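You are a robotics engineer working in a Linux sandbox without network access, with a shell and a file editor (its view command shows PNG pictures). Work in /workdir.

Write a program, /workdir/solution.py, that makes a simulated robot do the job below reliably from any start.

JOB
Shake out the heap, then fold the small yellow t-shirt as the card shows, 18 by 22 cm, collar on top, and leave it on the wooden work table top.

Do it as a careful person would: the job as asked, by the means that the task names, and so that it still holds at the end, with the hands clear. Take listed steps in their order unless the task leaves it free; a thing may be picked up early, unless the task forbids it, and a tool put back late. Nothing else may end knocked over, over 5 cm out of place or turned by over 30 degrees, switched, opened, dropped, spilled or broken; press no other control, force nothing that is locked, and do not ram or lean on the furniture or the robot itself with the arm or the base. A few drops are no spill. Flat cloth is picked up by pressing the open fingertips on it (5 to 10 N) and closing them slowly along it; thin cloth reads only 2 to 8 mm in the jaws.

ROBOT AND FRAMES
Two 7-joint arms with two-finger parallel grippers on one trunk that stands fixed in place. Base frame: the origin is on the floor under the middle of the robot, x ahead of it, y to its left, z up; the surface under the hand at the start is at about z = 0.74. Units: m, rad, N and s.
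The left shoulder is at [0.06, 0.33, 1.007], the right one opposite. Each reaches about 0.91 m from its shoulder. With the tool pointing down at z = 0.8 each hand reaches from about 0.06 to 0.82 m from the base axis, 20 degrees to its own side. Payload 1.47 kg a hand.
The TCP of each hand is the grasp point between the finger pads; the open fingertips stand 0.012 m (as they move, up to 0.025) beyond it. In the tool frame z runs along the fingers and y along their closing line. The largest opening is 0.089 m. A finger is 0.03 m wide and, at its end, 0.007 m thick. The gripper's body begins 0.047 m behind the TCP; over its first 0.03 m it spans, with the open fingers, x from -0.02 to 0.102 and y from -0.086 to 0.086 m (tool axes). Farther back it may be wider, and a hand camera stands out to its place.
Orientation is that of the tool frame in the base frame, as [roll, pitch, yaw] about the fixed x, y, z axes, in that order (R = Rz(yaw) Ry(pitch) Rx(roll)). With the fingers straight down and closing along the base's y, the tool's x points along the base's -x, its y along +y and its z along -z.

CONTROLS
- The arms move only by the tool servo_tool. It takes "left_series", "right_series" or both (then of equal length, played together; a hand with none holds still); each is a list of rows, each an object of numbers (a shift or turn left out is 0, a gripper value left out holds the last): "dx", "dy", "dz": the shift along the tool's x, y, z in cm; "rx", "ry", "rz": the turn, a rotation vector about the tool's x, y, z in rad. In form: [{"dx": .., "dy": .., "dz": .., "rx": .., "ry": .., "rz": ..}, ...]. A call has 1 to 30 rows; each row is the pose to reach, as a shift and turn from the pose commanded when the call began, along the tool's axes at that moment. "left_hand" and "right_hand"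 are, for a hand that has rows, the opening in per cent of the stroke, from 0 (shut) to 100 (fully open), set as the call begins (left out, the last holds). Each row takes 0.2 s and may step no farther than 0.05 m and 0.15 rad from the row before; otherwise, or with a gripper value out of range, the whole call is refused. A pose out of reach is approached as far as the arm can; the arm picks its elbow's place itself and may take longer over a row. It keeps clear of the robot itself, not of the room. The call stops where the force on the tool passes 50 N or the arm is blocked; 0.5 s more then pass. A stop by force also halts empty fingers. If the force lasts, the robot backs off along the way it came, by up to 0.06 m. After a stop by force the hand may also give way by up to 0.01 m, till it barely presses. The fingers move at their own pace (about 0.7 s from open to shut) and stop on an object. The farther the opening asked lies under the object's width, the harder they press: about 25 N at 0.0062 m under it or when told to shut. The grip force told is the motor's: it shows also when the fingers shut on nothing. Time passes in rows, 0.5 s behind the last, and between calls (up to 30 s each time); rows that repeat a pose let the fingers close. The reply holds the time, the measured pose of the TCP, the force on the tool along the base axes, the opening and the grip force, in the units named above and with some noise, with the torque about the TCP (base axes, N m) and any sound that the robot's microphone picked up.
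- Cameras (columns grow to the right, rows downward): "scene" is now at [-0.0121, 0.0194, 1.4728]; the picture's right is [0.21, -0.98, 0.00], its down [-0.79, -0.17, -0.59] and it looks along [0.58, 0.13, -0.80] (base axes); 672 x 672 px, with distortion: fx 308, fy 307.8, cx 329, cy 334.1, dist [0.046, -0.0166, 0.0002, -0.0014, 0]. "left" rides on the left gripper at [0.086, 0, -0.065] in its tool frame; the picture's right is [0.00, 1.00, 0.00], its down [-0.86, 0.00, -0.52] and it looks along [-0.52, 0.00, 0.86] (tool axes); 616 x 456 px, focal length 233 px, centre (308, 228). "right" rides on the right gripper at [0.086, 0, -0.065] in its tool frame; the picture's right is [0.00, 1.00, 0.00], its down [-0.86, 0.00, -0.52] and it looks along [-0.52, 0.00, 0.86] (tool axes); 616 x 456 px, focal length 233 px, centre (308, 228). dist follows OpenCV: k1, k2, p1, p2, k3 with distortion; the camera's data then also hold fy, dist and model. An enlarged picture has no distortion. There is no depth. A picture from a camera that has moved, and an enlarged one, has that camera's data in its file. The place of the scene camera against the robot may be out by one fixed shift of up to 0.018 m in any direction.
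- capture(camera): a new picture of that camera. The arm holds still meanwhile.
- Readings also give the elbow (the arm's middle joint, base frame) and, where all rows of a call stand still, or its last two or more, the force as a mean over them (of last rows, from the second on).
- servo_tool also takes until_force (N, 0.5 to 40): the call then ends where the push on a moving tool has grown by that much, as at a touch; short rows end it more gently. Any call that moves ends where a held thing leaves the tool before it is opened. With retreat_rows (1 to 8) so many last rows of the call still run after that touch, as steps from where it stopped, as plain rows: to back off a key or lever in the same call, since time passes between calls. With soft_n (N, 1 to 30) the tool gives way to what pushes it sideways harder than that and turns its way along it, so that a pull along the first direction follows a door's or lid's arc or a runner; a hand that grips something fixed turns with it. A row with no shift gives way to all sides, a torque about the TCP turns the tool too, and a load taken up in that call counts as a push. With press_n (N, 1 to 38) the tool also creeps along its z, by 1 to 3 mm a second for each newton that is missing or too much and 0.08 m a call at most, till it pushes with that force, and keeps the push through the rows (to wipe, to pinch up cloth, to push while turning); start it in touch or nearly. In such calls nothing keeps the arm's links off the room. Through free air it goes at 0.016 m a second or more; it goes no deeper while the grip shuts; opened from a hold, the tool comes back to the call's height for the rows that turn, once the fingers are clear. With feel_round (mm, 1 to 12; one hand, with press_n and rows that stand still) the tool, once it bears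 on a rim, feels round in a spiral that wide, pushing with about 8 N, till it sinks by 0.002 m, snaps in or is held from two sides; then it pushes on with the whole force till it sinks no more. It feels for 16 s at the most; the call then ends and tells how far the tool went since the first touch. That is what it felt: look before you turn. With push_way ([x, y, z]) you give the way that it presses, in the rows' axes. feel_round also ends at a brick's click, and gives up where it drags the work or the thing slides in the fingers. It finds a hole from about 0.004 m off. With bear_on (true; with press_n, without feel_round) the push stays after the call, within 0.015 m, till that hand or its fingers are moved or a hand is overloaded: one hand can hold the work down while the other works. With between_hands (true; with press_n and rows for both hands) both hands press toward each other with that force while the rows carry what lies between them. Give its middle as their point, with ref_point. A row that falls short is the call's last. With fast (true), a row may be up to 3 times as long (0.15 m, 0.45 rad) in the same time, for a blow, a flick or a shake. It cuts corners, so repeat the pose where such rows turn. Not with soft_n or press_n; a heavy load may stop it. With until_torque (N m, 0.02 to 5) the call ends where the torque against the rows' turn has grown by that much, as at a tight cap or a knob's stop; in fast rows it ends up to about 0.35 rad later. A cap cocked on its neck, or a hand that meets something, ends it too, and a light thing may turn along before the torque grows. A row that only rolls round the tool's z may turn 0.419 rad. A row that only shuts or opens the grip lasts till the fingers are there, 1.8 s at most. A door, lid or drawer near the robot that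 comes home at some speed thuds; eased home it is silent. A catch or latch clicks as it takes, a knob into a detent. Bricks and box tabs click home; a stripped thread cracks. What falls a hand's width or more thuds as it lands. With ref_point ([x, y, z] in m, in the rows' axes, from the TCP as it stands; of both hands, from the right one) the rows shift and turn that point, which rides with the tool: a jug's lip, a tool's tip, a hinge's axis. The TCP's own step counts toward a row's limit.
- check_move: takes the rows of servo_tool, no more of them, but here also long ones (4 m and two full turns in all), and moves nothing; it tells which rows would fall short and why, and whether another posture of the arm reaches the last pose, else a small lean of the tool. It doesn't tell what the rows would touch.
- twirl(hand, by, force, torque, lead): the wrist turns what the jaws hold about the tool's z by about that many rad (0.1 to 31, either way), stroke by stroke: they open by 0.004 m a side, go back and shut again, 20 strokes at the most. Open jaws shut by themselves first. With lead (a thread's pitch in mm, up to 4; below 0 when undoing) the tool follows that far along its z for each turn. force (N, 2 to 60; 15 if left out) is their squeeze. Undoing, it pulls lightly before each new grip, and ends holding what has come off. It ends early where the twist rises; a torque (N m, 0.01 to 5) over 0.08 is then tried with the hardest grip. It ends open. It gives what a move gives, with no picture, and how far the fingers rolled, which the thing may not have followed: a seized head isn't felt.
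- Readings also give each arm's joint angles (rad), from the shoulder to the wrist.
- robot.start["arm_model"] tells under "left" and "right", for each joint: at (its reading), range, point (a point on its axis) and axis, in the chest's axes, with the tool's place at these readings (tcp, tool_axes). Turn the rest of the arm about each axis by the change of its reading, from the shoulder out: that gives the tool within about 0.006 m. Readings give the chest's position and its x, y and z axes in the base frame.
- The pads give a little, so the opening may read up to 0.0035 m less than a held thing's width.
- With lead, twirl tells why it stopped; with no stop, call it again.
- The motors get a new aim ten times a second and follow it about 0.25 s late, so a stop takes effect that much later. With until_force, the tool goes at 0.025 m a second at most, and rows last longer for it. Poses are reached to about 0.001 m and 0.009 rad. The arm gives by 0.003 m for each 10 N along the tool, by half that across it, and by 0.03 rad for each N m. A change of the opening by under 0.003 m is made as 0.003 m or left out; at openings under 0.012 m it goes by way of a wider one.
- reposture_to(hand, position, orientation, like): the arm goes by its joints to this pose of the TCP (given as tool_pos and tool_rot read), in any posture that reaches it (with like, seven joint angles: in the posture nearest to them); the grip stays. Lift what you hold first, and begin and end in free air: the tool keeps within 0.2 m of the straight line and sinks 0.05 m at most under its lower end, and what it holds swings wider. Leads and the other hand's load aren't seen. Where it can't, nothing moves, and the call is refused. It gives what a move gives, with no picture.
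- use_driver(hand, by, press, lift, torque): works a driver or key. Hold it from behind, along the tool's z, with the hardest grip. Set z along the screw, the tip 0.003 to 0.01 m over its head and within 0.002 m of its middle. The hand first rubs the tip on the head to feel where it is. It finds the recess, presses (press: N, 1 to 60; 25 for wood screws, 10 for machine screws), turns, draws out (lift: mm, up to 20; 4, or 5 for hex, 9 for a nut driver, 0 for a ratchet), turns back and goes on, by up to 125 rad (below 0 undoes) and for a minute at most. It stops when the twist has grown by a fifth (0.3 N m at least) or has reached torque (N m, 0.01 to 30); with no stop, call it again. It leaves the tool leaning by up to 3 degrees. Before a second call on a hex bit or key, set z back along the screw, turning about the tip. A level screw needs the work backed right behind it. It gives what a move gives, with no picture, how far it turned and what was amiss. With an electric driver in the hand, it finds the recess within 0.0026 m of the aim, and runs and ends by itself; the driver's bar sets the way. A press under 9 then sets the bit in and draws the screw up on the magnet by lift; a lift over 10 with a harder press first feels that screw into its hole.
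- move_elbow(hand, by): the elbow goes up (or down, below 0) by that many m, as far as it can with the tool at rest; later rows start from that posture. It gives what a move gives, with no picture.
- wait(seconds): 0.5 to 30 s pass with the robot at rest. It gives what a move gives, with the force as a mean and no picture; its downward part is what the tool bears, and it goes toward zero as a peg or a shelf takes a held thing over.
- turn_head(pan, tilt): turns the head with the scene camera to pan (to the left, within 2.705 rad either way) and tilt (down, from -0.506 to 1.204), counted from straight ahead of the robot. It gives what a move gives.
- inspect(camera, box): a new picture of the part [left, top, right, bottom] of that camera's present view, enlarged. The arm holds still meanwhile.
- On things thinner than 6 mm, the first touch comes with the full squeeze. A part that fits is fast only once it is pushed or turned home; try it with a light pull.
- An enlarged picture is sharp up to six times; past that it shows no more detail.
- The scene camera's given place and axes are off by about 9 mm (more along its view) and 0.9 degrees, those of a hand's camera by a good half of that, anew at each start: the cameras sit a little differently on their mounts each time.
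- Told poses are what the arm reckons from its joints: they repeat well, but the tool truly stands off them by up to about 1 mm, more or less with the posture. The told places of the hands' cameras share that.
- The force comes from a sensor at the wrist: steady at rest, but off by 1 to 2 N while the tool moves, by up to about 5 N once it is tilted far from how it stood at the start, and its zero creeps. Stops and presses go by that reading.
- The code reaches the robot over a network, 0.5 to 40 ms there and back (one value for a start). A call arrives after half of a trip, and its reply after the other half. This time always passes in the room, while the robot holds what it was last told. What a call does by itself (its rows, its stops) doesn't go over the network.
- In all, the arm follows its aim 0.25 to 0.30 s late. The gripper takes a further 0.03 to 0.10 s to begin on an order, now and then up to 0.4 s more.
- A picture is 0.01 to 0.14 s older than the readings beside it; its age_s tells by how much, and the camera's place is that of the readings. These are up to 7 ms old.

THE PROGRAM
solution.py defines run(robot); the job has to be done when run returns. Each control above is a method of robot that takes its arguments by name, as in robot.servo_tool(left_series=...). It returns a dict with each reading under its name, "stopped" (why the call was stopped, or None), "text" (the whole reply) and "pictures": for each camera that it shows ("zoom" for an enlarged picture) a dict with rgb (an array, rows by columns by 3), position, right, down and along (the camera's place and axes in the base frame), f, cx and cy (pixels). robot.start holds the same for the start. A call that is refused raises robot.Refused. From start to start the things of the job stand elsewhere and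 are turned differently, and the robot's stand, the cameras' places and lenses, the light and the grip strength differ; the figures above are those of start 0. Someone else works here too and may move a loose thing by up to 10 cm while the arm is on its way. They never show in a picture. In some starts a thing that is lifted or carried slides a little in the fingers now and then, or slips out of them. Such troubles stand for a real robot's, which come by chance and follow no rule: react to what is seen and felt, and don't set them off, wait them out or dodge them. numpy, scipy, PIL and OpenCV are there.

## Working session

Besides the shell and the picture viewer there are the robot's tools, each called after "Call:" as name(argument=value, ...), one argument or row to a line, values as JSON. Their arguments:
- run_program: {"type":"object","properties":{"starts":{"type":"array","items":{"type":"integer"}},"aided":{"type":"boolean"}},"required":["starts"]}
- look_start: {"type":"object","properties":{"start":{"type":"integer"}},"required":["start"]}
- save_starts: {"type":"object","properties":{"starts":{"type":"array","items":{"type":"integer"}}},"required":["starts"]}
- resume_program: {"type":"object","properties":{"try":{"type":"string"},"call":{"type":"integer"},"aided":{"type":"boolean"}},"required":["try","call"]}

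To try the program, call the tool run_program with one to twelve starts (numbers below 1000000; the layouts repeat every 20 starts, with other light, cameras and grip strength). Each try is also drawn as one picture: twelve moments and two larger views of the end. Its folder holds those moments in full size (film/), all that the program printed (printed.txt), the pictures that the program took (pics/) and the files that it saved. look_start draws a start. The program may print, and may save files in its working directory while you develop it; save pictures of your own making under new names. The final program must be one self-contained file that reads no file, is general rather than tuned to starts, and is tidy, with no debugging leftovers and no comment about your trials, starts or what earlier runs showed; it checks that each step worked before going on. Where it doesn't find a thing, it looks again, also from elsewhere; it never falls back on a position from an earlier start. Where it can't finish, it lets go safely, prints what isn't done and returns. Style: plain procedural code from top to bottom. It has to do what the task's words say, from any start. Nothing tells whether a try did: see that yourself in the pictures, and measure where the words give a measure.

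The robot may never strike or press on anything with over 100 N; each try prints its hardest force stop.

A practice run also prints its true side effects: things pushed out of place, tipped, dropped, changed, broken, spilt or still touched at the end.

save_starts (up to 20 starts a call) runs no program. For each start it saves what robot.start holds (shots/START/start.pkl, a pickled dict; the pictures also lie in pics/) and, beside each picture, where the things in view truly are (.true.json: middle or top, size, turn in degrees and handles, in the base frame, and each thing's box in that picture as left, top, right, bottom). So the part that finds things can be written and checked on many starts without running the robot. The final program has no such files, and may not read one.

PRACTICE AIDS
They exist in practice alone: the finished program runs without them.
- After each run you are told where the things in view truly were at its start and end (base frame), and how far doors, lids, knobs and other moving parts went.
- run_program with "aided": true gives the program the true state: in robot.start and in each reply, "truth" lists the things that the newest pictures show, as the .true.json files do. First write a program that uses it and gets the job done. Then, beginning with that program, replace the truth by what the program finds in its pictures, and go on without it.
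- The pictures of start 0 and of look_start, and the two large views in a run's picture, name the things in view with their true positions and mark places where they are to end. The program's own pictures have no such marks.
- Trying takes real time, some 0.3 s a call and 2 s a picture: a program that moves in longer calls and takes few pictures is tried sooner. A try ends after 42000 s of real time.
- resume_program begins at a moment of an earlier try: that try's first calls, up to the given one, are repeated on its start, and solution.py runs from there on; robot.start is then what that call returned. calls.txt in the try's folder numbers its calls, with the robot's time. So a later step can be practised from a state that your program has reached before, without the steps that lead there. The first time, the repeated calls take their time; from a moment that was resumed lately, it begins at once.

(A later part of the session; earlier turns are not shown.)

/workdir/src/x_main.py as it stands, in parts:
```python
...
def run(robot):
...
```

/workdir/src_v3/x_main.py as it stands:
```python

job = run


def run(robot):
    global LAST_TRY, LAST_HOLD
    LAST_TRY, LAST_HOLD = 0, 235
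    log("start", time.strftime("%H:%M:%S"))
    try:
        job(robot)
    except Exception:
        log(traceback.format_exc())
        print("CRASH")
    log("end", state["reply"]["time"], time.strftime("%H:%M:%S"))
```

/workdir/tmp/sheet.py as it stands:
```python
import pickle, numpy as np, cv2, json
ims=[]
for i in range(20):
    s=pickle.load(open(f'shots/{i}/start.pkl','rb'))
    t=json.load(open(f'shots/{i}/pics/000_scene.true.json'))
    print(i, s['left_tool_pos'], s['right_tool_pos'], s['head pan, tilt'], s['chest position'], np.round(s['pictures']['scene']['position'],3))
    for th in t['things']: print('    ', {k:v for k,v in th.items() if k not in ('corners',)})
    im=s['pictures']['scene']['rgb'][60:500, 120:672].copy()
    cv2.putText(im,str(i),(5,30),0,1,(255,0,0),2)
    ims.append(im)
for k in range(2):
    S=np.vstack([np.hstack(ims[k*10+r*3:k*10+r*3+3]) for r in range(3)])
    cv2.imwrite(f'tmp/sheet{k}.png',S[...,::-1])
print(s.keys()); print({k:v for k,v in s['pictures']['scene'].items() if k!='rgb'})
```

```bash
cd /workdir/src; cat d_fold.py
```

```text
# ---------------------------------------------------------------- measuring the flat shirt

def local(points, frame):
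    """Points as (along, across) in frame = (origin, angle)."""
    return (points - frame[0]) @ np.array([way(frame[1]), across(way(frame[1]))]).T


def world(point, frame):
    return frame[0] + point[0] * way(frame[1]) + point[1] * across(way(frame[1]))


def border(shirt, frame, axis, side, stations):
    """How far the shirt reaches along one axis of the frame, to one side, at stations on the other axis."""
    points = local(shirt["outline"], frame)
    reach = [points[abs(points[:, 1 - axis] - s) < 0.003, axis] * side for s in stations]
    if sum(len(r) > 0 for r in reach) < 0.7 * len(reach):
        raise Trouble("an edge of the shirt is not where it should be")
    return side * np.array([r.max() + CELL / 2 if len(r) else np.nan for r in reach])


def side_line(shirt, frame, side, length):
    """Slope and offset of the line that most of a side edge lies on, and how far the rest stands out from it."""
    stations = np.arange(0.03, length, 0.01)
    values = border(shirt, frame, 1, side, stations)
    line = least_squares(lambda p: np.nan_to_num(np.polyval(p, stations) - values), (0.0, np.nanmedian(values)),
                         loss="soft_l1", f_scale=0.002).x
    return line, np.nanmax((values - np.polyval(line, stations)) * side)


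def near_end(shirt, frame, v=0.0, spread=0.07):
    return np.nanmedian(border(shirt, frame, 0, -1, v + np.linspace(-spread, spread, 9)))


def far_end(shirt, frame):
    return np.nanmax(border(shirt, frame, 0, 1, np.arange(-0.07, 0.071, 0.005)))


def squared(shirt, frame, line):
    """The frame laid along this line, with its origin at the near end of the shirt."""
    frame = world((0, line[1]), frame), frame[1] + np.arctan(line[0])
    return world((near_end(shirt, frame), 0), frame), frame[1]


def centred(shirt, frame, length):
    """The frame laid midway between the side edges, and the widths at both ends of that length."""
    left, right = (side_line(shirt, frame, side, length)[0] for side in (1, -1))
    return squared(shirt, frame, (left + right) / 2), np.polyval(left - right, (0, length))


# ---------------------------------------------------------------- folding

def arc(start, end, rise, share):
    """A point on the way of a fold, which leaves start and comes down on end."""
    return start + (end - start) * (1 - np.cos(np.pi * share)) / 2 + UP * rise * np.sin(np.pi * share)


def check(good, fault):
    if not good:
        log("FAULT", fault)  #dev
        if V.get("lenient"): return  #dev
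        raise Trouble(fault)


def fold_side(shirt, frame, deeper, side, crease):
    """Take the sleeve and the hem corner of one side and lay them in, over a crease given as a line."""
    far_hand, near_hand = HANDS if side > 0 else HANDS[::-1]
    points = local(shirt["outline"], frame) * (1, side)
    sleeve = points[points[:, 1] > points[:, 1].max() - 0.006].mean(0)
    check(abs(sleeve - PLACES["sleeve"]).max() < 0.08, "a sleeve does not lie out flat")
    stations = {near_hand: near_end(shirt, frame, 0.125 * side, 0.015) + 0.018,
                far_hand: np.clip(sleeve[0] + 0.002, 0.32, 0.345)}
    poses, ends, rises = {}, {}, {}
    for hand, u in stations.items():
        jaws = side * np.nanmean(border(shirt, frame, 1, side, u + np.array([-0.008, 0, 0.008]))) - INSET - deeper
        jaws -= 0.005 * (hand == near_hand)
        width = side * np.polyval(crease, u)
        poses[hand] = pinch_pose(hand, world((u, side * jaws), frame), frame[1], 0.08)
        end = np.array([local(poses[hand][0][:2], frame)[0], side * (2 * width - jaws + 0.028)])
        end -= np.array([0.005, 0.003 * side]) * (hand == far_hand)
        ends[hand] = at(world(end, frame), 0.022 if hand == near_hand or side < 0 else 0.028)
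        rises[hand] = 0.55 * (jaws - DRAW - width)
        log("   side", hand, "u", u, "jaws", jaws, "width", width)  #dev
    mark("side", shirt, [p[0] for p in poses.values()] + list(ends.values()))  #dev
    pinch(poses)
    starts = {hand: tip(hand) for hand in HANDS}
    sweep = -side * across(way(frame[1])) * 0.04
    stations = []
    for share in np.linspace(0, 1, 10)[1:]:
        points = {hand: arc(starts[hand], ends[hand], rises[hand], share) for hand in HANDS}
        swing = np.array([0.08, 0.0]) + np.array([0.32, 0.5 * side]) * min(2 * share, 1)
        tilt = down(frame[1], np.linalg.norm(swing), frame[1] + angle_of(swing))
        ahead = pose(far_hand, points[far_hand] + np.append(sweep, 0) * share, frame[1], 0.08, frame[1])[1]
        stations.append({near_hand: (points[near_hand], tilt), far_hand: (points[far_hand], ahead)})
    travel(stations[:4], 0.047)
    travel(stations[4:], 0.047)
    report("  folded")  #dev
    let_go(45, sweep)
    travel([{hand: pose(hand, tip(hand) + (0, 0.18 * SIDE[hand], 0.02), 0.0) for hand in HANDS}], 0.1, fast=True)


def fold_right(shirt, frame, deeper):
    """The first side in."""
    frame, widths = centred(shirt, frame, 0.22)
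    state["body"] = widths.mean()
    sizes("flat", shirt, frame, 0.44)  #dev
    fold_side(shirt, frame, deeper, -1, (0, -STRIP / 2))
    return frame


def fold_left(shirt, frame, deeper):
    """The other side in, over a crease at the card's width from the first."""
    frame = squared(shirt, frame, side_line(shirt, frame, 1, 0.22)[0] - (0, state["body"] / 2))
    sizes("one", shirt, frame, 0.44)  #dev
    crease, stray = side_line(shirt, frame, -1, 0.40)
    log("   crease", np.polyval(crease, (0, 0.4)), stray)  #dev
    check(max(abs(np.polyval(crease, (0, 0.4)) + STRIP / 2)) < 0.02 and stray < STRAY, "the first side lies askew")
    fold_side(shirt, frame, deeper, 1, crease + (0, STRIP))
    return frame


def close_pair(frame, u, height, lean=0.0, v=0.0):
    """Both hands side by side across the strip, closing along it, with their cameras turned outward."""
    poses = {}
    for hand in HANDS:
        point, heading = at(world((u, v + SPAN / 2 * SIDE[hand]), frame), height), frame[1] + SIDE[hand] * np.pi / 2
        for forward in np.arange(lean, 1.0, 0.02):
            swing = forward * way(frame[1]) - 0.1 * way(heading)
            axes = down(heading, np.linalg.norm(swing), angle_of(swing))
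            if reaches(hand, point + (0.008, 0, 0), axes):
                break
        poses[hand] = point, axes
    return poses


def table_edge(frame):
    return (state["edge"] - frame[0][0]) / np.cos(frame[1])


def fold_hem(shirt, frame, deeper):
    """Take the hem in both hands, draw the shirt nearer and lay the hem up to the collar."""
    frame, widths = centred(shirt, frame, 0.40)
    sizes("two", shirt, frame, 0.44)  #dev
    log("   widths", widths)  #dev
    check(max(abs(widths - (WIDTH + STRIP) / 2)) < LEEWAY, "the sides are not folded in to the right width")
    check(all(side_line(shirt, frame, side, 0.40)[1] < STRAY for side in (1, -1)), "a sleeve sticks out")
    hem = np.mean([near_end(shirt, frame, side * SPAN / 2, 0.008) for side in (1, -1)])
    deeper += 0.008
    pinch(close_pair(frame, hem + INSET + deeper, 0.004, 0.08), thickness=0.002)
    edge = table_edge(frame)
    travel([close_pair(frame, u, height) for u, height in
            ((hem, 0.03), (edge - 0.075, 0.19), (edge + 0.03, 0.17), (edge + 0.11, 0.14))])
    held = combine([plan_view(hand, 0.006) for hand in HANDS])
    if held: mark("midway", held); log("   collar seen", far_end(held, frame) - edge)  #dev
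    check(held and 0.2 < far_end(held, frame) - edge < 0.32, "the collar is not where it should be")
    end = far_end(held, frame) - CREEP - BITE - deeper
    travel([close_pair(frame, end - back, height) for back, height in ((0.05, 0.09), (0.012, 0.052), (0, 0.032))], 0.035)
    report("  folded")  #dev
    let_go(45, way(frame[1]) * 0.035)
    return frame


def turn_over(shirt, frame, deeper):
    """Take all layers at the open end, let the folded shirt hang and lay it down on its other face."""
    frame, widths = centred(shirt, frame, 0.19)
    end, edge = far_end(shirt, frame), table_edge(frame)
    sizes("three", shirt, frame, 0.22)  #dev
    log("   widths", widths, "length", end)  #dev
    check(abs(end - LENGTH - CREEP / 2) < 0.02 and max(abs(widths - WIDTH)) < 0.02, "the hem does not lie at the collar")
    pinch(close_pair(frame, end - 0.048 - deeper / 2, 0.01, -0.1), 50, 10, 0.0052)
    travel([close_pair(frame, u, height, lean) for u, height, lean in
            ((end - 0.045, 0.05, 0), (end - 0.04, 0.16, 0.1), (edge + 0.27, 0.25, 0.3), (edge + 0.32, 0.25, 0.4))])
    report("  hanging")  #dev
    shot(at((0.68, 0), 0.13), 0.19, "hanging")  #dev
    travel([close_pair(frame, edge + u, height, 0.4) for u, height in
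            ((0.30, 0.18), (0.21, 0.095), (0.13, 0.04), (0.10, 0.022))], 0.04)
    report("  turned")  #dev
    let_go(55, -way(frame[1]) * 0.035)
    return frame


def pats(frame, places):
    return [close_pair(frame, u, height, v=v) for u in places for v in (0, SPAN / 2)
            for height in (0.065, 0.025, 0.008, 0.008, 0.008, 0.065)]


def smooth(shirt, frame, deeper):
    """Pat down the crease, stroke the collar out lightly and pat down the rest."""
    frame, _ = centred(shirt, frame, 0.19)
    end = far_end(shirt, frame)
    sizes("four", shirt, frame, 0.22)  #dev
    check(shows_print(shirt) and abs(end - LENGTH) < 0.035, "the shirt did not turn over in one piece")
    travel([close_pair(frame, end - 0.038, 0.1)], 0.1, 35, fast=True)
    travel(pats(frame, [end - 0.038]))
    for v in (0, SPAN / 2):
        travel([close_pair(frame, u, height, v=v) for u, height in
                ((0.135, 0.07), (0.135, 0.032), (0.06, 0.029), (0.0, 0.022), (-0.02, 0.03), (0.0, 0.08))], 0.03)
        report("  stroked"); shot(at(world((0.11, 0), frame), 0), 0.16, "stroked")  #dev
    travel(pats(frame, [end - 0.09, end - 0.135, 0.035]))
    return frame


def faults(shirt, frame):
    """What is amiss with the folded shirt, measured against the card."""
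    frame, widths = centred(shirt, frame, 0.19)
    stations = np.linspace(-0.07, 0.07, 8)
    crease, ends = border(shirt, frame, 0, 1, stations), border(shirt, frame, 0, -1, stations)
    length = np.nanmax(crease) - np.nanmin(ends)
    stray = max(side_line(shirt, frame, side, 0.19)[1] for side in (1, -1))
    rosette = local(shirt["print"], frame).mean(0) if shows_print(shirt) else np.zeros(2)
    sizes("end", shirt, frame, 0.22)  #dev
    log("   END widths", widths, "length", length, "stray", stray, "skew", np.ptp(crease), "rosette", rosette)  #dev
    print("The folded shirt measures %.1f by %.1f cm." % (widths.mean() * 100, length * 100))
    return [fault for good, fault in (
        (max(abs(widths - WIDTH)) < LEEWAY and abs(length - LENGTH) < LEEWAY, "its size is off"),
        (stray < STRAY and np.nanmax(crease) - np.nanmin(crease) < 0.016, "its edges stray"),
        (abs(rosette - ROSETTE).max() < 0.025, "its collar side does not lie smoothly on top")) if not good]


def look_along(frame, height, x):
    """Look again, and move the frame up to the near end of the shirt."""
    shirt = look(height, x)
    return shirt, (world((local(shirt["outline"], frame)[:, 0].min(), 0), frame), frame[1])


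def fold(shirt, frame):
    """The steps of the card; each begins by checking the one before, and pinches deeper after a miss."""
    view = 0.005, 0.62
    for step, next_view in ((fold_right, (0.005, 0.62)), (fold_left, (0.008, 0.62)), (fold_hem, (0.012, 0.54)),
                            (turn_over, (0.014, 0.55)), (smooth, (0.012, 0.55))):
        for deeper in (0.0, 0.007, 0.014):
            try:
                frame = step(shirt, frame, deeper)
                break
            except Missed:
                log("MISSED"); report("  missed")  #dev
                let_go()
                shirt, frame = look_along(frame, *view)
        else:
            raise Trouble("the shirt could not be pinched")
        view = next_view
        shirt, frame = look_along(frame, *view)
    return faults(shirt, frame)


# ---------------------------------------------------------------- the job

def do_job():
    """Spread and fold the shirt, over again while it comes out wrong; gives what is still amiss."""
    get_ready()
    while True:
        shirt, frame = spread()
        try:
            amiss = fold(shirt, frame)
        except Trouble as trouble:
            amiss = [str(trouble)]
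            recover()
        log("RESULT", amiss)  #dev
        if not amiss or state["reply"]["time"] > LAST_TRY:
            return amiss
        print("Beginning again:", "; ".join(amiss))
        state["held"] = []


def clear_hands():
    """Put down whatever is still held, and take both hands away from the table."""
    try:
        if state["shut"]:
            recover()
        travel([{hand: aside(hand) for hand in HANDS}], opening=100)
    except (Trouble, state["robot"].Refused) as trouble:
        print("The hands could not be cleared:", trouble)


def run(robot):
    state.update(robot=robot, reply=robot.start, table=0.74, shut=set(), held=[])
    try:
        amiss = do_job()
    except (Trouble, Stuck, robot.Refused) as trouble:
        amiss = [str(trouble)]
    clear_hands()
    print("Not done: " + "; ".join(amiss) if amiss else "The shirt is folded.")
```

```bash
cd /workdir/src; cat dev_tools.py; cat x_main.py; cat ../dev/ed.py; cat ../dev/fake2.py; cat ../tmp/t6.py
```

```text
import time, traceback
LOG = open("log.txt", "w", buffering=1)
V = {}


def log(*a):
    print(*[np.round(x, 3).tolist() if isinstance(x, (np.ndarray, float)) else x for x in a], file=LOG)


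def report(tag=""):
    r = state["reply"]
    log(tag, "t", r["time"], *[f"| {h[0]} {np.round(tip(h), 3).tolist()} F {r[h+'_wrist_force']} w {r[h+'_grip_width']}" for h in HANDS])
    log("        Q", r["left_joint angles"], r["right_joint angles"])
    for t in r.get("truth", []):
        if "own_corners" in t:
            log("     T", "H", t["own_corners"][:2], "S", t["own_corners"][2:], "N", t["neck"], "open", t["lies_open"], "top", t["top_z"], {k: v for k, v in t.items() if k not in ("name", "own_corners", "neck", "lies_open", "top_z", "corners", "centre", "box")})


def dump(name, rgb):
    state["n"] = state.get("n", 0) + 1
    cv2.imwrite("d%02d_%s.jpg" % (state["n"], name), np.ascontiguousarray(rgb[..., ::-1]))


def shot(centre, half, name):
    pic = state["scene"]
    c = project(pic, centre)
    h = half * pic["f"] / ((np.array(centre) - pic["position"]) @ pic["along"])
    dump(name, state["robot"].inspect(camera="scene", box=[int(b) for b in np.clip([c[0] - h, c[1] - h, c[0] + h, c[1] + h], 0, 672)])["pictures"]["zoom"]["rgb"])


def picture_of(shirt, points=(), fit=None, text=""):
    (a, va), (b, vb) = shirt["views"][:2]
    im = cv2.resize(np.where((((GRID[..., 1] > 0) & va) | ~vb)[..., None], a, b), None, fx=2, fy=2, interpolation=cv2.INTER_CUBIC)
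    px = lambda p: tuple(int(round(v)) for v in ((LEFT - p[1]) / CELL * 2 + 0.5, (FAR - p[0]) / CELL * 2 + 0.5))
    for p in shirt["outline"]:
        im[px(p)[::-1]] = (0, 255, 255)
    if fit is not None:
        e = rim(PATTERN, 0.006)
        for p, d in zip(folded(fit, e), beyond(fit, e)):
            cv2.circle(im, px(p), 1, (255, 0, 255) if d > 0 else (0, 0, 255), -1)
    for p in points:
        cv2.circle(im, px(p), 7, (255, 0, 0), 2)
    for t in state.get("reply", {}).get("truth", []):
        if "own_corners" in t:
            for k, p in zip("HHSSN", t["own_corners"] + [t["neck"]]):
                cv2.circle(im, px(p), 3, (255, 255, 255), -1)
                cv2.putText(im, k, px(p), 0, 0.7, (255, 255, 255), 2)
    im = np.ascontiguousarray(im[:, 180:940])
    cv2.putText(im, text, (5, 22), 0, 0.7, (255, 255, 255), 2)
    return im


def mark(name, shirt, points=(), fit=None, text=""):
    dump(name, picture_of(shirt, points, fit, text))
    np.savez_compressed("m%02d_%s.npz" % (state["n"], name), mask=shirt["mask"], outline=shirt["outline"], ink=shirt["print"])


def sizes(name, shirt, frame, length):
    log("##", name, "frame", frame[0], frame[1])
    mark(name, shirt)
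    shot(at(world((length / 2, 0), frame), 0), length * 0.55 + 0.04, name)
    try:
        st = np.arange(0.01, length, 0.02)
        log("   L", border(shirt, frame, 1, 1, st)); log("   R", border(shirt, frame, 1, -1, st))
        st = np.arange(-0.08, 0.081, 0.02)
        log("   near", border(shirt, frame, 0, -1, st)); log("   far", border(shirt, frame, 0, 1, st))
    except Trouble:
        pass

job = run


def quick(robot, mounts):
    state.update(robot=robot, reply=robot.start, table=0.741, shut=set(), held=[], edge=0.404)
    state["scene"] = robot.capture(camera="scene")["pictures"]["scene"]
    state["mount"] = {h: (np.array(e) / 1000, np.array(m)) for h, (m, e) in zip(HANDS, mounts)}


def resumed(robot):
    quick(robot, [([-95.5, 55.5, 89.25, 56.0], [1.424, -0.613, 2.57, 0.353, 0.105, -1.327]),
                  ([-82.25, 56.5, 99.75, 58.25], [-4.145, -1.684, 0.921, 0.413, -2.179, -3.943])])
    shirt, frame = look_along((np.array([0.43, -0.006]), 0.013), 0.014, 0.55)
    frame = smooth(shirt, frame, 0)
    log("RESULT", faults(*look_along(frame, 0.012, 0.55)))


def run(robot):
    global LAST_TRY, LAST_HOLD
    LAST_TRY, LAST_HOLD = 0, 320
    V["lenient"] = True
    log("start", time.strftime("%H:%M:%S"))
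    try:
        (resumed if robot.start["time"] > 1 else job)(robot)
    except Exception:
        log(traceback.format_exc())
        print("CRASH")
    log("end", state["reply"]["time"], time.strftime("%H:%M:%S"))
def sub(f,a,b,n=1):
    f='/workdir/src/'+f; s=open(f).read(); assert s.count(a)>=1,(f,a); assert n==0 or s.count(a)==n,(f,a,s.count(a)); open(f,'w').write(s.replace(a,b))
"""A stand-in robot: checks the rows' limits, reach and joint ranges, and draws given shapes as the shirt."""
import sys, os, pickle, numpy as np, cv2
sys.path.insert(0,'/workdir/dev')
from scipy.spatial.transform import Rotation as Rot
import kin, vis, fake
class Fake(fake.Fake):
    def set(s,h,p,R,tag=''):
        fake.Fake.set(s,h,p,R)
        lo,hi=np.array(kin.AM[h]['range']).T
        if ((s.q[h]<lo+.1)|(s.q[h]>hi-.1)).any(): print('  LIMIT',s.calls,h,np.round(p,3),np.round(s.q[h],2))
        if abs(s.q[h][4])>1.2: print('  WRIST',s.calls,h,np.round(p,3),np.round(s.q[h],2))
        P=[]
        for k in ('left','right'):
            t,Q,pts,_=kin.fk(k,s.q[k]); J=[pts[3],pts[5],pts[6],t-Q[:,2]*0.075,t-Q[:,2]*0.075+Q[:,0]*0.065]
            P.append(np.vstack([np.linspace(a,b,8) for a,b in zip(J,J[1:])]))
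        D=np.linalg.norm(P[0][:,None]-P[1],axis=-1); i,j=np.unravel_index(D.argmin(),D.shape)
        if D.min()<0.112: print('   near',s.calls,i,j,np.round(P[0][i],2),np.round(P[1][j],2),round(D.min(),3),np.round(s.q['left'],2),np.round(s.q['right'],2))
        s.gap=min(getattr(s,'gap',9),np.linalg.norm(P[0][:,None]-P[1],axis=-1).min())
    def out(s):
        if getattr(s,'gap',9)<0.15: print('  gap',s.calls,round(s.gap,3),np.round(s.r['left_tool_pos'],2),np.round(s.r['right_tool_pos'],2))
        s.gap=9
        r=fake.Fake.out(s)
        if getattr(s,'touch',0): r['stopped']='touch'; s.touch=0
        return r
    def servo_tool(s,**a):
        s.touch='until_force' in a
        return fake.Fake.servo_tool(s,**a)
    def capture(s,camera):
        return {'pictures':{camera:s.cam(camera)}}
    def inspect(s,camera,box):
        im=np.zeros((100,100,3),np.uint8); im[:]=(190,160,60)
        if box[2]-box[0]<130 and s.scene.faces and s.scene.faces.pop(0): im[40:60,40:60]=(40,50,120)
        return {'pictures':{'zoom':{'rgb':im}}}
class Shapes(fake.Polys):
    def __init__(s,shapes,faces=()): fake.Polys.__init__(s,shapes); s.faces=list(faces); s.held={}
    def truth(s): return []
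    def moved(s,r,a):
        fake.Polys.moved(s,r,a); s.r=r
    def render(s,pic):
        im=np.zeros((456,616,3),np.uint8); im[:]=(40,30,25)
        def fill(P,col,z=0.745):
            P=np.array(P,float); P=np.vstack([np.linspace(a,b,20) for a,b in zip(P,np.roll(P,-1,0))]); P=np.c_[P,np.full(len(P),z)]
            P=P[(P-pic['position'])@pic['along']>0.02]
            if len(P)>2: cv2.fillPoly(im,[np.round(vis.project(pic,P)).astype(np.int32)],col)
        fill([(0.403,-.7),(0.403,.49),(1.2,.49),(1.2,-.7)],(130,85,60),0.74)
        shape=s.polys[s.i]
        if isinstance(shape,dict):
            for P in shape['held' if s.shut and 'held' in shape else 'cloth']: fill(P,(190,160,60))
            for P in shape.get('ink',[]): fill(P,(40,50,120))
        else: fill(shape,(190,160,60))
        for k in (-1,1): cv2.fillPoly(im,[np.array([(308+k*90,320),(308+k*106,281),(308+k*122,281),(308+k*220,400),(308+k*130,400)],np.int32)],(15,15,15))
        return im
import sys,os; sys.path.insert(0,'/workdir/dev'); os.chdir('/workdir/tmp/fake'); os.system('rm -f *.jpg *.npz')
from fake2 import *
G={}; exec(open('/workdir/solution.py').read(),G)
P=G['PATTERN']; rect=lambda a,b,c,d:[(a,c),(b,c),(b,d),(a,d)]
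def once(fit):
    fit=np.array(fit); e=G['rim'](P); d=G['beyond'](fit,e)[:,None]; n=G['way'](fit[3])
    return dict(cloth=[G['placed'](fit,e-np.maximum(d,0)*n),G['placed'](fit,e-(d+np.maximum(d,0))*n)])
heap=[(0.48,0.16),(0.55,0.26),(0.66,0.2),(0.65,0.05),(0.55,0.08)]
line=[(0.54,-0.3),(0.6,-0.05),(0.58,0.1),(0.5,0.07),(0.47,0.0)]
line2=[(0.54,-0.3),(0.6,-0.05),(0.56,0.2),(0.5,0.07),(0.47,0.0)]
diag=once([0.69,0.0,np.pi/2+0.876,2.45,0.07])
hemst=once([0.64,0.02,5.08,1.18,0.08])
x1=P+(0.438,0)
one=x1.copy(); one[:,1]=np.maximum(one[:,1],-0.09)
fold=[x1,one,dict(cloth=[rect(.438,.881,-.09,.09)],held=[rect(.5,.67,-.09,.09)]),rect(.45,.68,-.09,.09),dict(cloth=[rect(.45,.67,-.09,.09)],ink=[rect(.58,.62,-.02,.02)])]
shapes={'a':[heap,line,line2,diag,(0.88,0)-P]+fold,'b':[heap,line,hemst,(0.88,0)-P]+fold,'c':fold}[sys.argv[1]]
sc=Shapes(shapes,[0])
r=Fake(3,sc); r.thick=0.006; G['run'](r); print(r.t,r.calls)
```

```bash
cd /workdir; ls runs | awk -F_ '{print $1}' | uniq -c; ls runs/011*; ls runs/018_start37; sed -n 1,200p dev/sheet.py | head -40; cat dev/lg.sh
```

```text
      1 001
      1 003
      4 004
     12 005
      4 006
      1 007
      4 008
      1 009
      1 010
      1 011
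      1 012
      1 013
      1 014
      1 015
      1 016
     12 017
     12 018
      1 019
calls.txt
d01_strip.jpg
d02_midway.jpg
d03_midway.jpg
d04_hem_held.jpg
d05_three.jpg
d06_three.jpg
d07_packet.jpg
d08_hanging.jpg
d09_turn_held.jpg
d10_end.jpg
d11_end.jpg
film
film.png
log.txt
m01_strip.npz
m02_midway.npz
m05_three.npz
m07_packet.npz
m10_end.npz
pics
printed.txt
solution.py
calls.txt
d01_line.jpg
d02_corners.jpg
d03_pair.jpg
d04_corners.jpg
d05_pair.jpg
d06_shoulders.jpg
d07_pair.jpg
d08_face.jpg
d09_swap.jpg
d10_pair.jpg
d11_flat.jpg
d12_flat.jpg
d13_side.jpg
d14_one.jpg
d15_one.jpg
d16_side.jpg
d17_two.jpg
d18_two.jpg
d19_midway.jpg
d20_three.jpg
d21_three.jpg
d22_hanging.jpg
d23_four.jpg
d24_four.jpg
d25_stroked.jpg
d26_stroked.jpg
d27_end.jpg
d28_end.jpg
film
film.png
log.txt
m01_line.npz
m02_corners.npz
m04_corners.npz
m06_shoulders.npz
m09_swap.npz
m11_flat.npz
m13_side.npz
m14_one.npz
m16_side.npz
m17_two.npz
m19_midway.npz
m20_three.npz
m23_four.npz
m27_end.npz
pics
printed.txt
solution.py
import sys,glob; sys.path.insert(0,'/workdir/dev')
from vis import *
import argparse
a=argparse.ArgumentParser(); a.add_argument('pats',nargs='+'); a.add_argument('-c',type=int,default=4); a.add_argument('-s',type=int,default=400); a.add_argument('-o',default='/workdir/tmp/a.png'); a=a.parse_args()
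fs=[f for p in a.pats for f in sorted(glob.glob(p)) if not f.endswith('_face.jpg')]
save(a.o,tile([cv2.imread(f)[...,::-1] for f in fs],a.c,a.s,[f.replace('runs/','').replace('pics/','').replace('start','s')[:-4] for f in fs]))
#!/bin/bash
grep -v "        Q\|servo\|^look\|mount" runs/$1/log.txt | sed -E 's/ F \[[^]]*\]//g; s/\{\}//' | cut -c1-${2:-200}
```

```bash
cd /workdir; python3 dev/sheet.py 'runs/011*/d*.jpg' -c 4 -s 400; grep -n "def turn_over" -A32 runs/011*/solution.py | head -90; ls runs/019*
```

```text
867:def turn_over(shirt, frame, deeper):
868-    """Take the folded shirt by its crease, let it hang and draw it back onto the table on its other face."""
869-    half = WIDTH / 2 - 0.02
870-    crease = np.mean([near_end(shirt, frame, v, 0.008) for v in (-half, half)])
871-    poses = close_pair(frame, crease + V.get("deep", 0.008) + deeper, 0.015, half, V.get("turn_lean", 0.16))
872-    mark("packet", shirt, [p[0] for p in poses.values()])  #dev
873-    pinch(poses, V.get("open", 55), 8)
874-    edge = (state["edge"] - frame[0][0]) / np.cos(frame[1])
875-    travel([close_pair(frame, u, height, half) for u, height in
876-            ((crease, 0.05), (crease - 0.02, 0.15), (edge, 0.25), (edge - 0.035, 0.25))])
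877-    shot(at((0.4, 0), 0.15), 0.17, "hanging")  #dev
878-    travel([close_pair(frame, edge + u, height, half) for u, height in
879-            ((-0.04, 0.11), (0.07, 0.06), (0.24, 0.042), (0.27, 0.03))], 0.04)
880-    report("  turned")  #dev
881-    shot(at((0.58, 0), 0), 0.17, "turn_held")  #dev
882-    let_go(60, way(frame[1]) * 0.03)
883-
884-
885-def do_fold(step, shirt, frame, *more):
886-    """Make one fold; where a pinch takes no cloth, look again and pinch a little deeper."""
887-    for deeper in (0.0, 0.007, 0.014):
888-        try:
889-            return step(shirt, frame, deeper, *more)
890-        except Missed:
891-            log("MISSED"); report("  missed")  #dev
892-            let_go()
893-            shirt = look()
894-    raise Trouble("the shirt could not be pinched")
895-
896-
897-def check(good, fault):
898-    if not good:
899-        log("FAULT", fault)  #dev
calls.txt
d01_four.jpg
d02_four.jpg
d03_stroked.jpg
d04_stroked.jpg
d05_end.jpg
d06_end.jpg
film
film.png
log.txt
m01_four.npz
m05_end.npz
pics
printed.txt
solution.py
```

View /workdir/tmp/a.png

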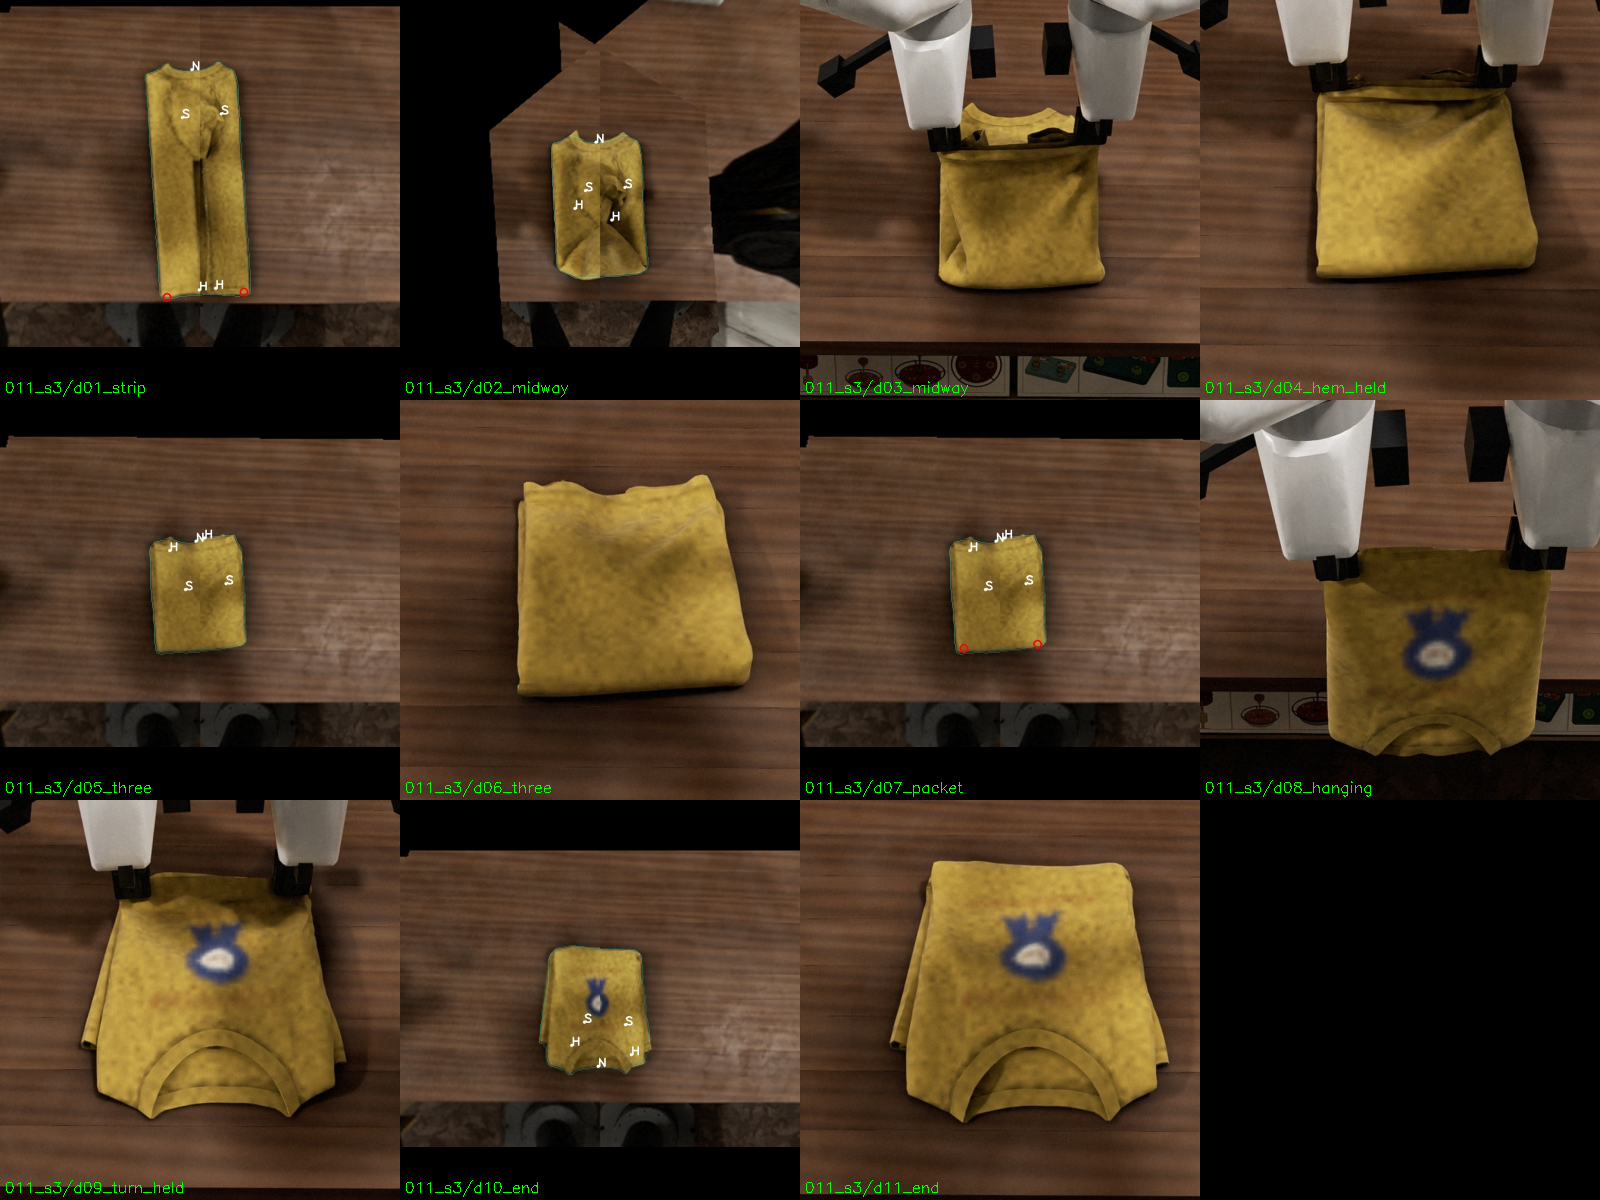

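```bash
cd /workdir; for d in runs/011* runs/017_* runs/018_*; do echo "$d: $(awk '/^## /{n=$2} /^     T/{match($0,/top [0-9.]+/); t=substr($0,RSTART+4,RLENGTH-4); last=t} /^## /{printf "%s=%s ", $2, last}' $d/log.txt) $(grep END $d/log.txt | tail -1 | cut -c1-110)"; done; cat dev/stereo.py
```

```text
runs/011_start3: three=0.78 end=0.774  
runs/017_start20:  
runs/017_start21: flat=0.761 one=0.768 two=0.781 three=0.789  
runs/017_start22: flat=0.756 flat=0.756 one=0.768 two=0.786 three=0.787 four=0.782 end=0.778     END widths [0.186, 0.185] length 0.217 stray 0.002 skew 0.013 rosette [0.155, -0.003]
runs/017_start23: flat=0.759 one=0.773 two=0.772 two=0.772 three=0.786 four=0.811 end=0.772     END widths [0.183, 0.183] length 0.211 stray 0.002 skew 0.003 rosette [0.155, -0.006]
runs/017_start24: flat=0.767 one=0.766 two=0.771 three=0.776 four=0.802 end=0.784     END widths [0.199, 0.183] length 0.218 stray 0.004 skew 0.007 rosette [0.162, -0.001]
runs/017_start25:  
runs/017_start26:  
runs/017_start27:  
runs/017_start28:  
runs/017_start29:  
runs/017_start30:  
runs/017_start31: flat=0.758 one=0.768 two=0.767 three=0.78 four=0.786 end=0.77     END widths [0.196, 0.189] length 0.218 stray 0.002 skew 0.004 rosette [0.16, -0.016]
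runs/018_start32: flat=0.763 flat=0.763 one=0.768 two=0.784 three=0.784 four=0.781 end=0.773     END widths [0.174, 0.168] length 0.215 stray 0.001 skew 0.004 rosette [0.144, 0.001]
runs/018_start33: flat=0.77 one=0.771 two=0.779 three=0.78 three=0.781 four=0.805 end=0.783     END widths [0.17, 0.179] length 0.207 stray 0.008 skew 0.005 rosette [0.0, 0.0]
runs/018_start34: flat=0.756 one=0.762 two=0.768 three=0.777 four=0.779 end=0.769     END widths [0.189, 0.168] length 0.216 stray 0.002 skew 0.004 rosette [0.144, -0.001]
runs/018_start35:  
runs/018_start36: flat=0.772 flat=0.772 flat=0.772 one=0.776 two=0.781 three=0.79 four=0.788 end=0.774     END widths [0.169, 0.175] length 0.212 stray 0.005 skew 0.005 rosette [0.139, -0.005]
runs/018_start37: flat=0.761 one=0.767 two=0.77 three=0.785 four=0.78 end=0.771     END widths [0.145, 0.248] length 0.24 stray 0.005 skew 0.037 rosette [0.123, -0.023]
runs/018_start38: flat=0.757 one=0.775 two=0.774 three=0.782 four=0.791 end=0.772     END widths [0.181, 0.184] length 0.222 stray 0.002 skew 0.007 rosette [0.162, -0.004]
runs/018_start39:  
runs/018_start40: flat=0.77 one=0.769 two=0.769 three=0.784 four=0.789 end=0.776     END widths [0.189, 0.196] length 0.215 stray 0.001 skew 0.008 rosette [0.142, -0.011]
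runs/018_start41: flat=0.759  
runs/018_start42: flat=0.761 one=0.764 two=0.776 three=0.779 four=0.789 end=0.77     END widths [0.179, 0.176] length 0.215 stray 0.002 skew 0.006 rosette [0.146, 0.005]
runs/018_start43: flat=0.763 one=0.771 two=0.779 two=0.779 three=0.784 four=0.787  
"""stereo.py run left_no right_no ... : height maps from the two hand cameras"""
import sys, json, glob, re, numpy as np, cv2
from PIL import Image
from scipy.spatial.transform import Rotation
src = open('/workdir/src/a_base.py').read() + open('/workdir/src/b_see.py').read()
g = {}; exec(src, g); g['log'] = lambda *a: None
def load(f, err):
    p = json.load(open(f[:-4] + '.json')); p = {k: np.array(v) if isinstance(v, list) else v for k, v in p.items()}
    p['rgb'] = np.array(Image.open(f).convert('RGB'))
    axes = np.stack([p['right'], p['down'], p['along']], 1)
    p['position'] = p['position'] + axes @ err[:3]
    p['right'], p['down'], p['along'] = (axes @ Rotation.from_rotvec(err[3:]).as_matrix()).T
    return p
def heights(pl, pr, centre, half=0.15):
    xs = np.arange(centre[0] + half, centre[0] - half, -0.001); ys = np.arange(centre[1] + half, centre[1] - half, -0.001)
    G = np.stack(np.meshgrid(xs, ys, indexing='ij'), -1)
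    hs = np.arange(-0.006, 0.06, 0.001); costs = []; ims = []
    for h in hs:
        v = []
        for p in (pl, pr):
            px = g['project'](p, np.dstack([G, np.full(G.shape[:2], 0.74 + h)])).astype(np.float32)
            rgb = cv2.remap(p['rgb'], px[..., 0], px[..., 1], cv2.INTER_CUBIC)
            a = np.log(rgb.astype(np.float32)[..., :2].sum(-1) + 10)
            a = cv2.GaussianBlur(a, (0, 0), 1.2) - cv2.GaussianBlur(a, (0, 0), 6)
            v.append(a)
        ims.append(rgb)
        B = lambda x: cv2.GaussianBlur(x, (0, 0), 8)
        costs.append(B(v[0] * v[1]) / np.sqrt(B(v[0] ** 2) * B(v[1] ** 2)))
    costs = np.array(costs); k = costs.argmax(0)
    return hs[k], costs.max(0), np.take_along_axis(np.array(ims), k[None, ..., None], 0)[0]
if __name__ == '__main__':
    out = []
    E = {'left': np.array([-1.398, -1.054, 9.753, 1.081, -1.505, -4.065]) / 1000, 'right': np.array([4.373, -3.739, -4.588, 0.329, 1.596, 1.496]) / 1000}
    for a in sys.argv[1:]:
        run, k, x = a.split(':')
        ms=[eval(re.findall(r'\[.*?\]',l)[1]) for l in open(f'/workdir/runs/{run}/log.txt') if 'mount' in l]
        if len(ms)==2: E=dict(left=np.array(ms[0])/1000,right=np.array(ms[1])/1000)
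        L = sorted(glob.glob(f'/workdir/runs/{run}/pics/*_left.png'))[int(k)]; R = sorted(glob.glob(f'/workdir/runs/{run}/pics/*_right.png'))[int(k)]
        h, c, im = heights(load(L, E['left']), load(R, E['right']), (float(x), 0))
        col = cv2.applyColorMap(np.clip(h / 0.05 * 255, 0, 255).astype(np.uint8), cv2.COLORMAP_TURBO)[..., ::-1]
        col = cv2.resize(col, None, fx=1.6, fy=1.6); im = cv2.resize(im, None, fx=1.6, fy=1.6)
        for i in range(20, 300, 22):
            for j in range(30, 290, 24):
                if c[i, j] > 0.5: cv2.putText(col, '%d' % round(h[i, j] * 1000), (int(j * 1.6) - 8, int(i * 1.6) + 4), 0, 0.42, (255, 255, 255), 1)
        cv2.putText(im, a, (4, 16), 0, 0.5, (255, 255, 255), 1)
        out.append(np.vstack([im, col]))
    Image.fromarray(np.hstack(out)).save('/workdir/tmp/a.png')
```

```bash
cd /workdir; python3 - <<'E'
import glob,subprocess
fs=[]
for s in (32,34,36,38,42,37,40,43):
    d='runs/018_start%d/'%s
    g=lambda n:sorted(glob.glob(d+'d*_%s.jpg'%n))
    fs+=[g('three')[-1],g('hanging')[-1],g('four')[-1],g('end')[-1] if g('end') else g('four')[-1]]
subprocess.run(['python3','dev/sheet.py',*fs,'-c','8','-s','250'])
E
```

```text
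(no output)
```

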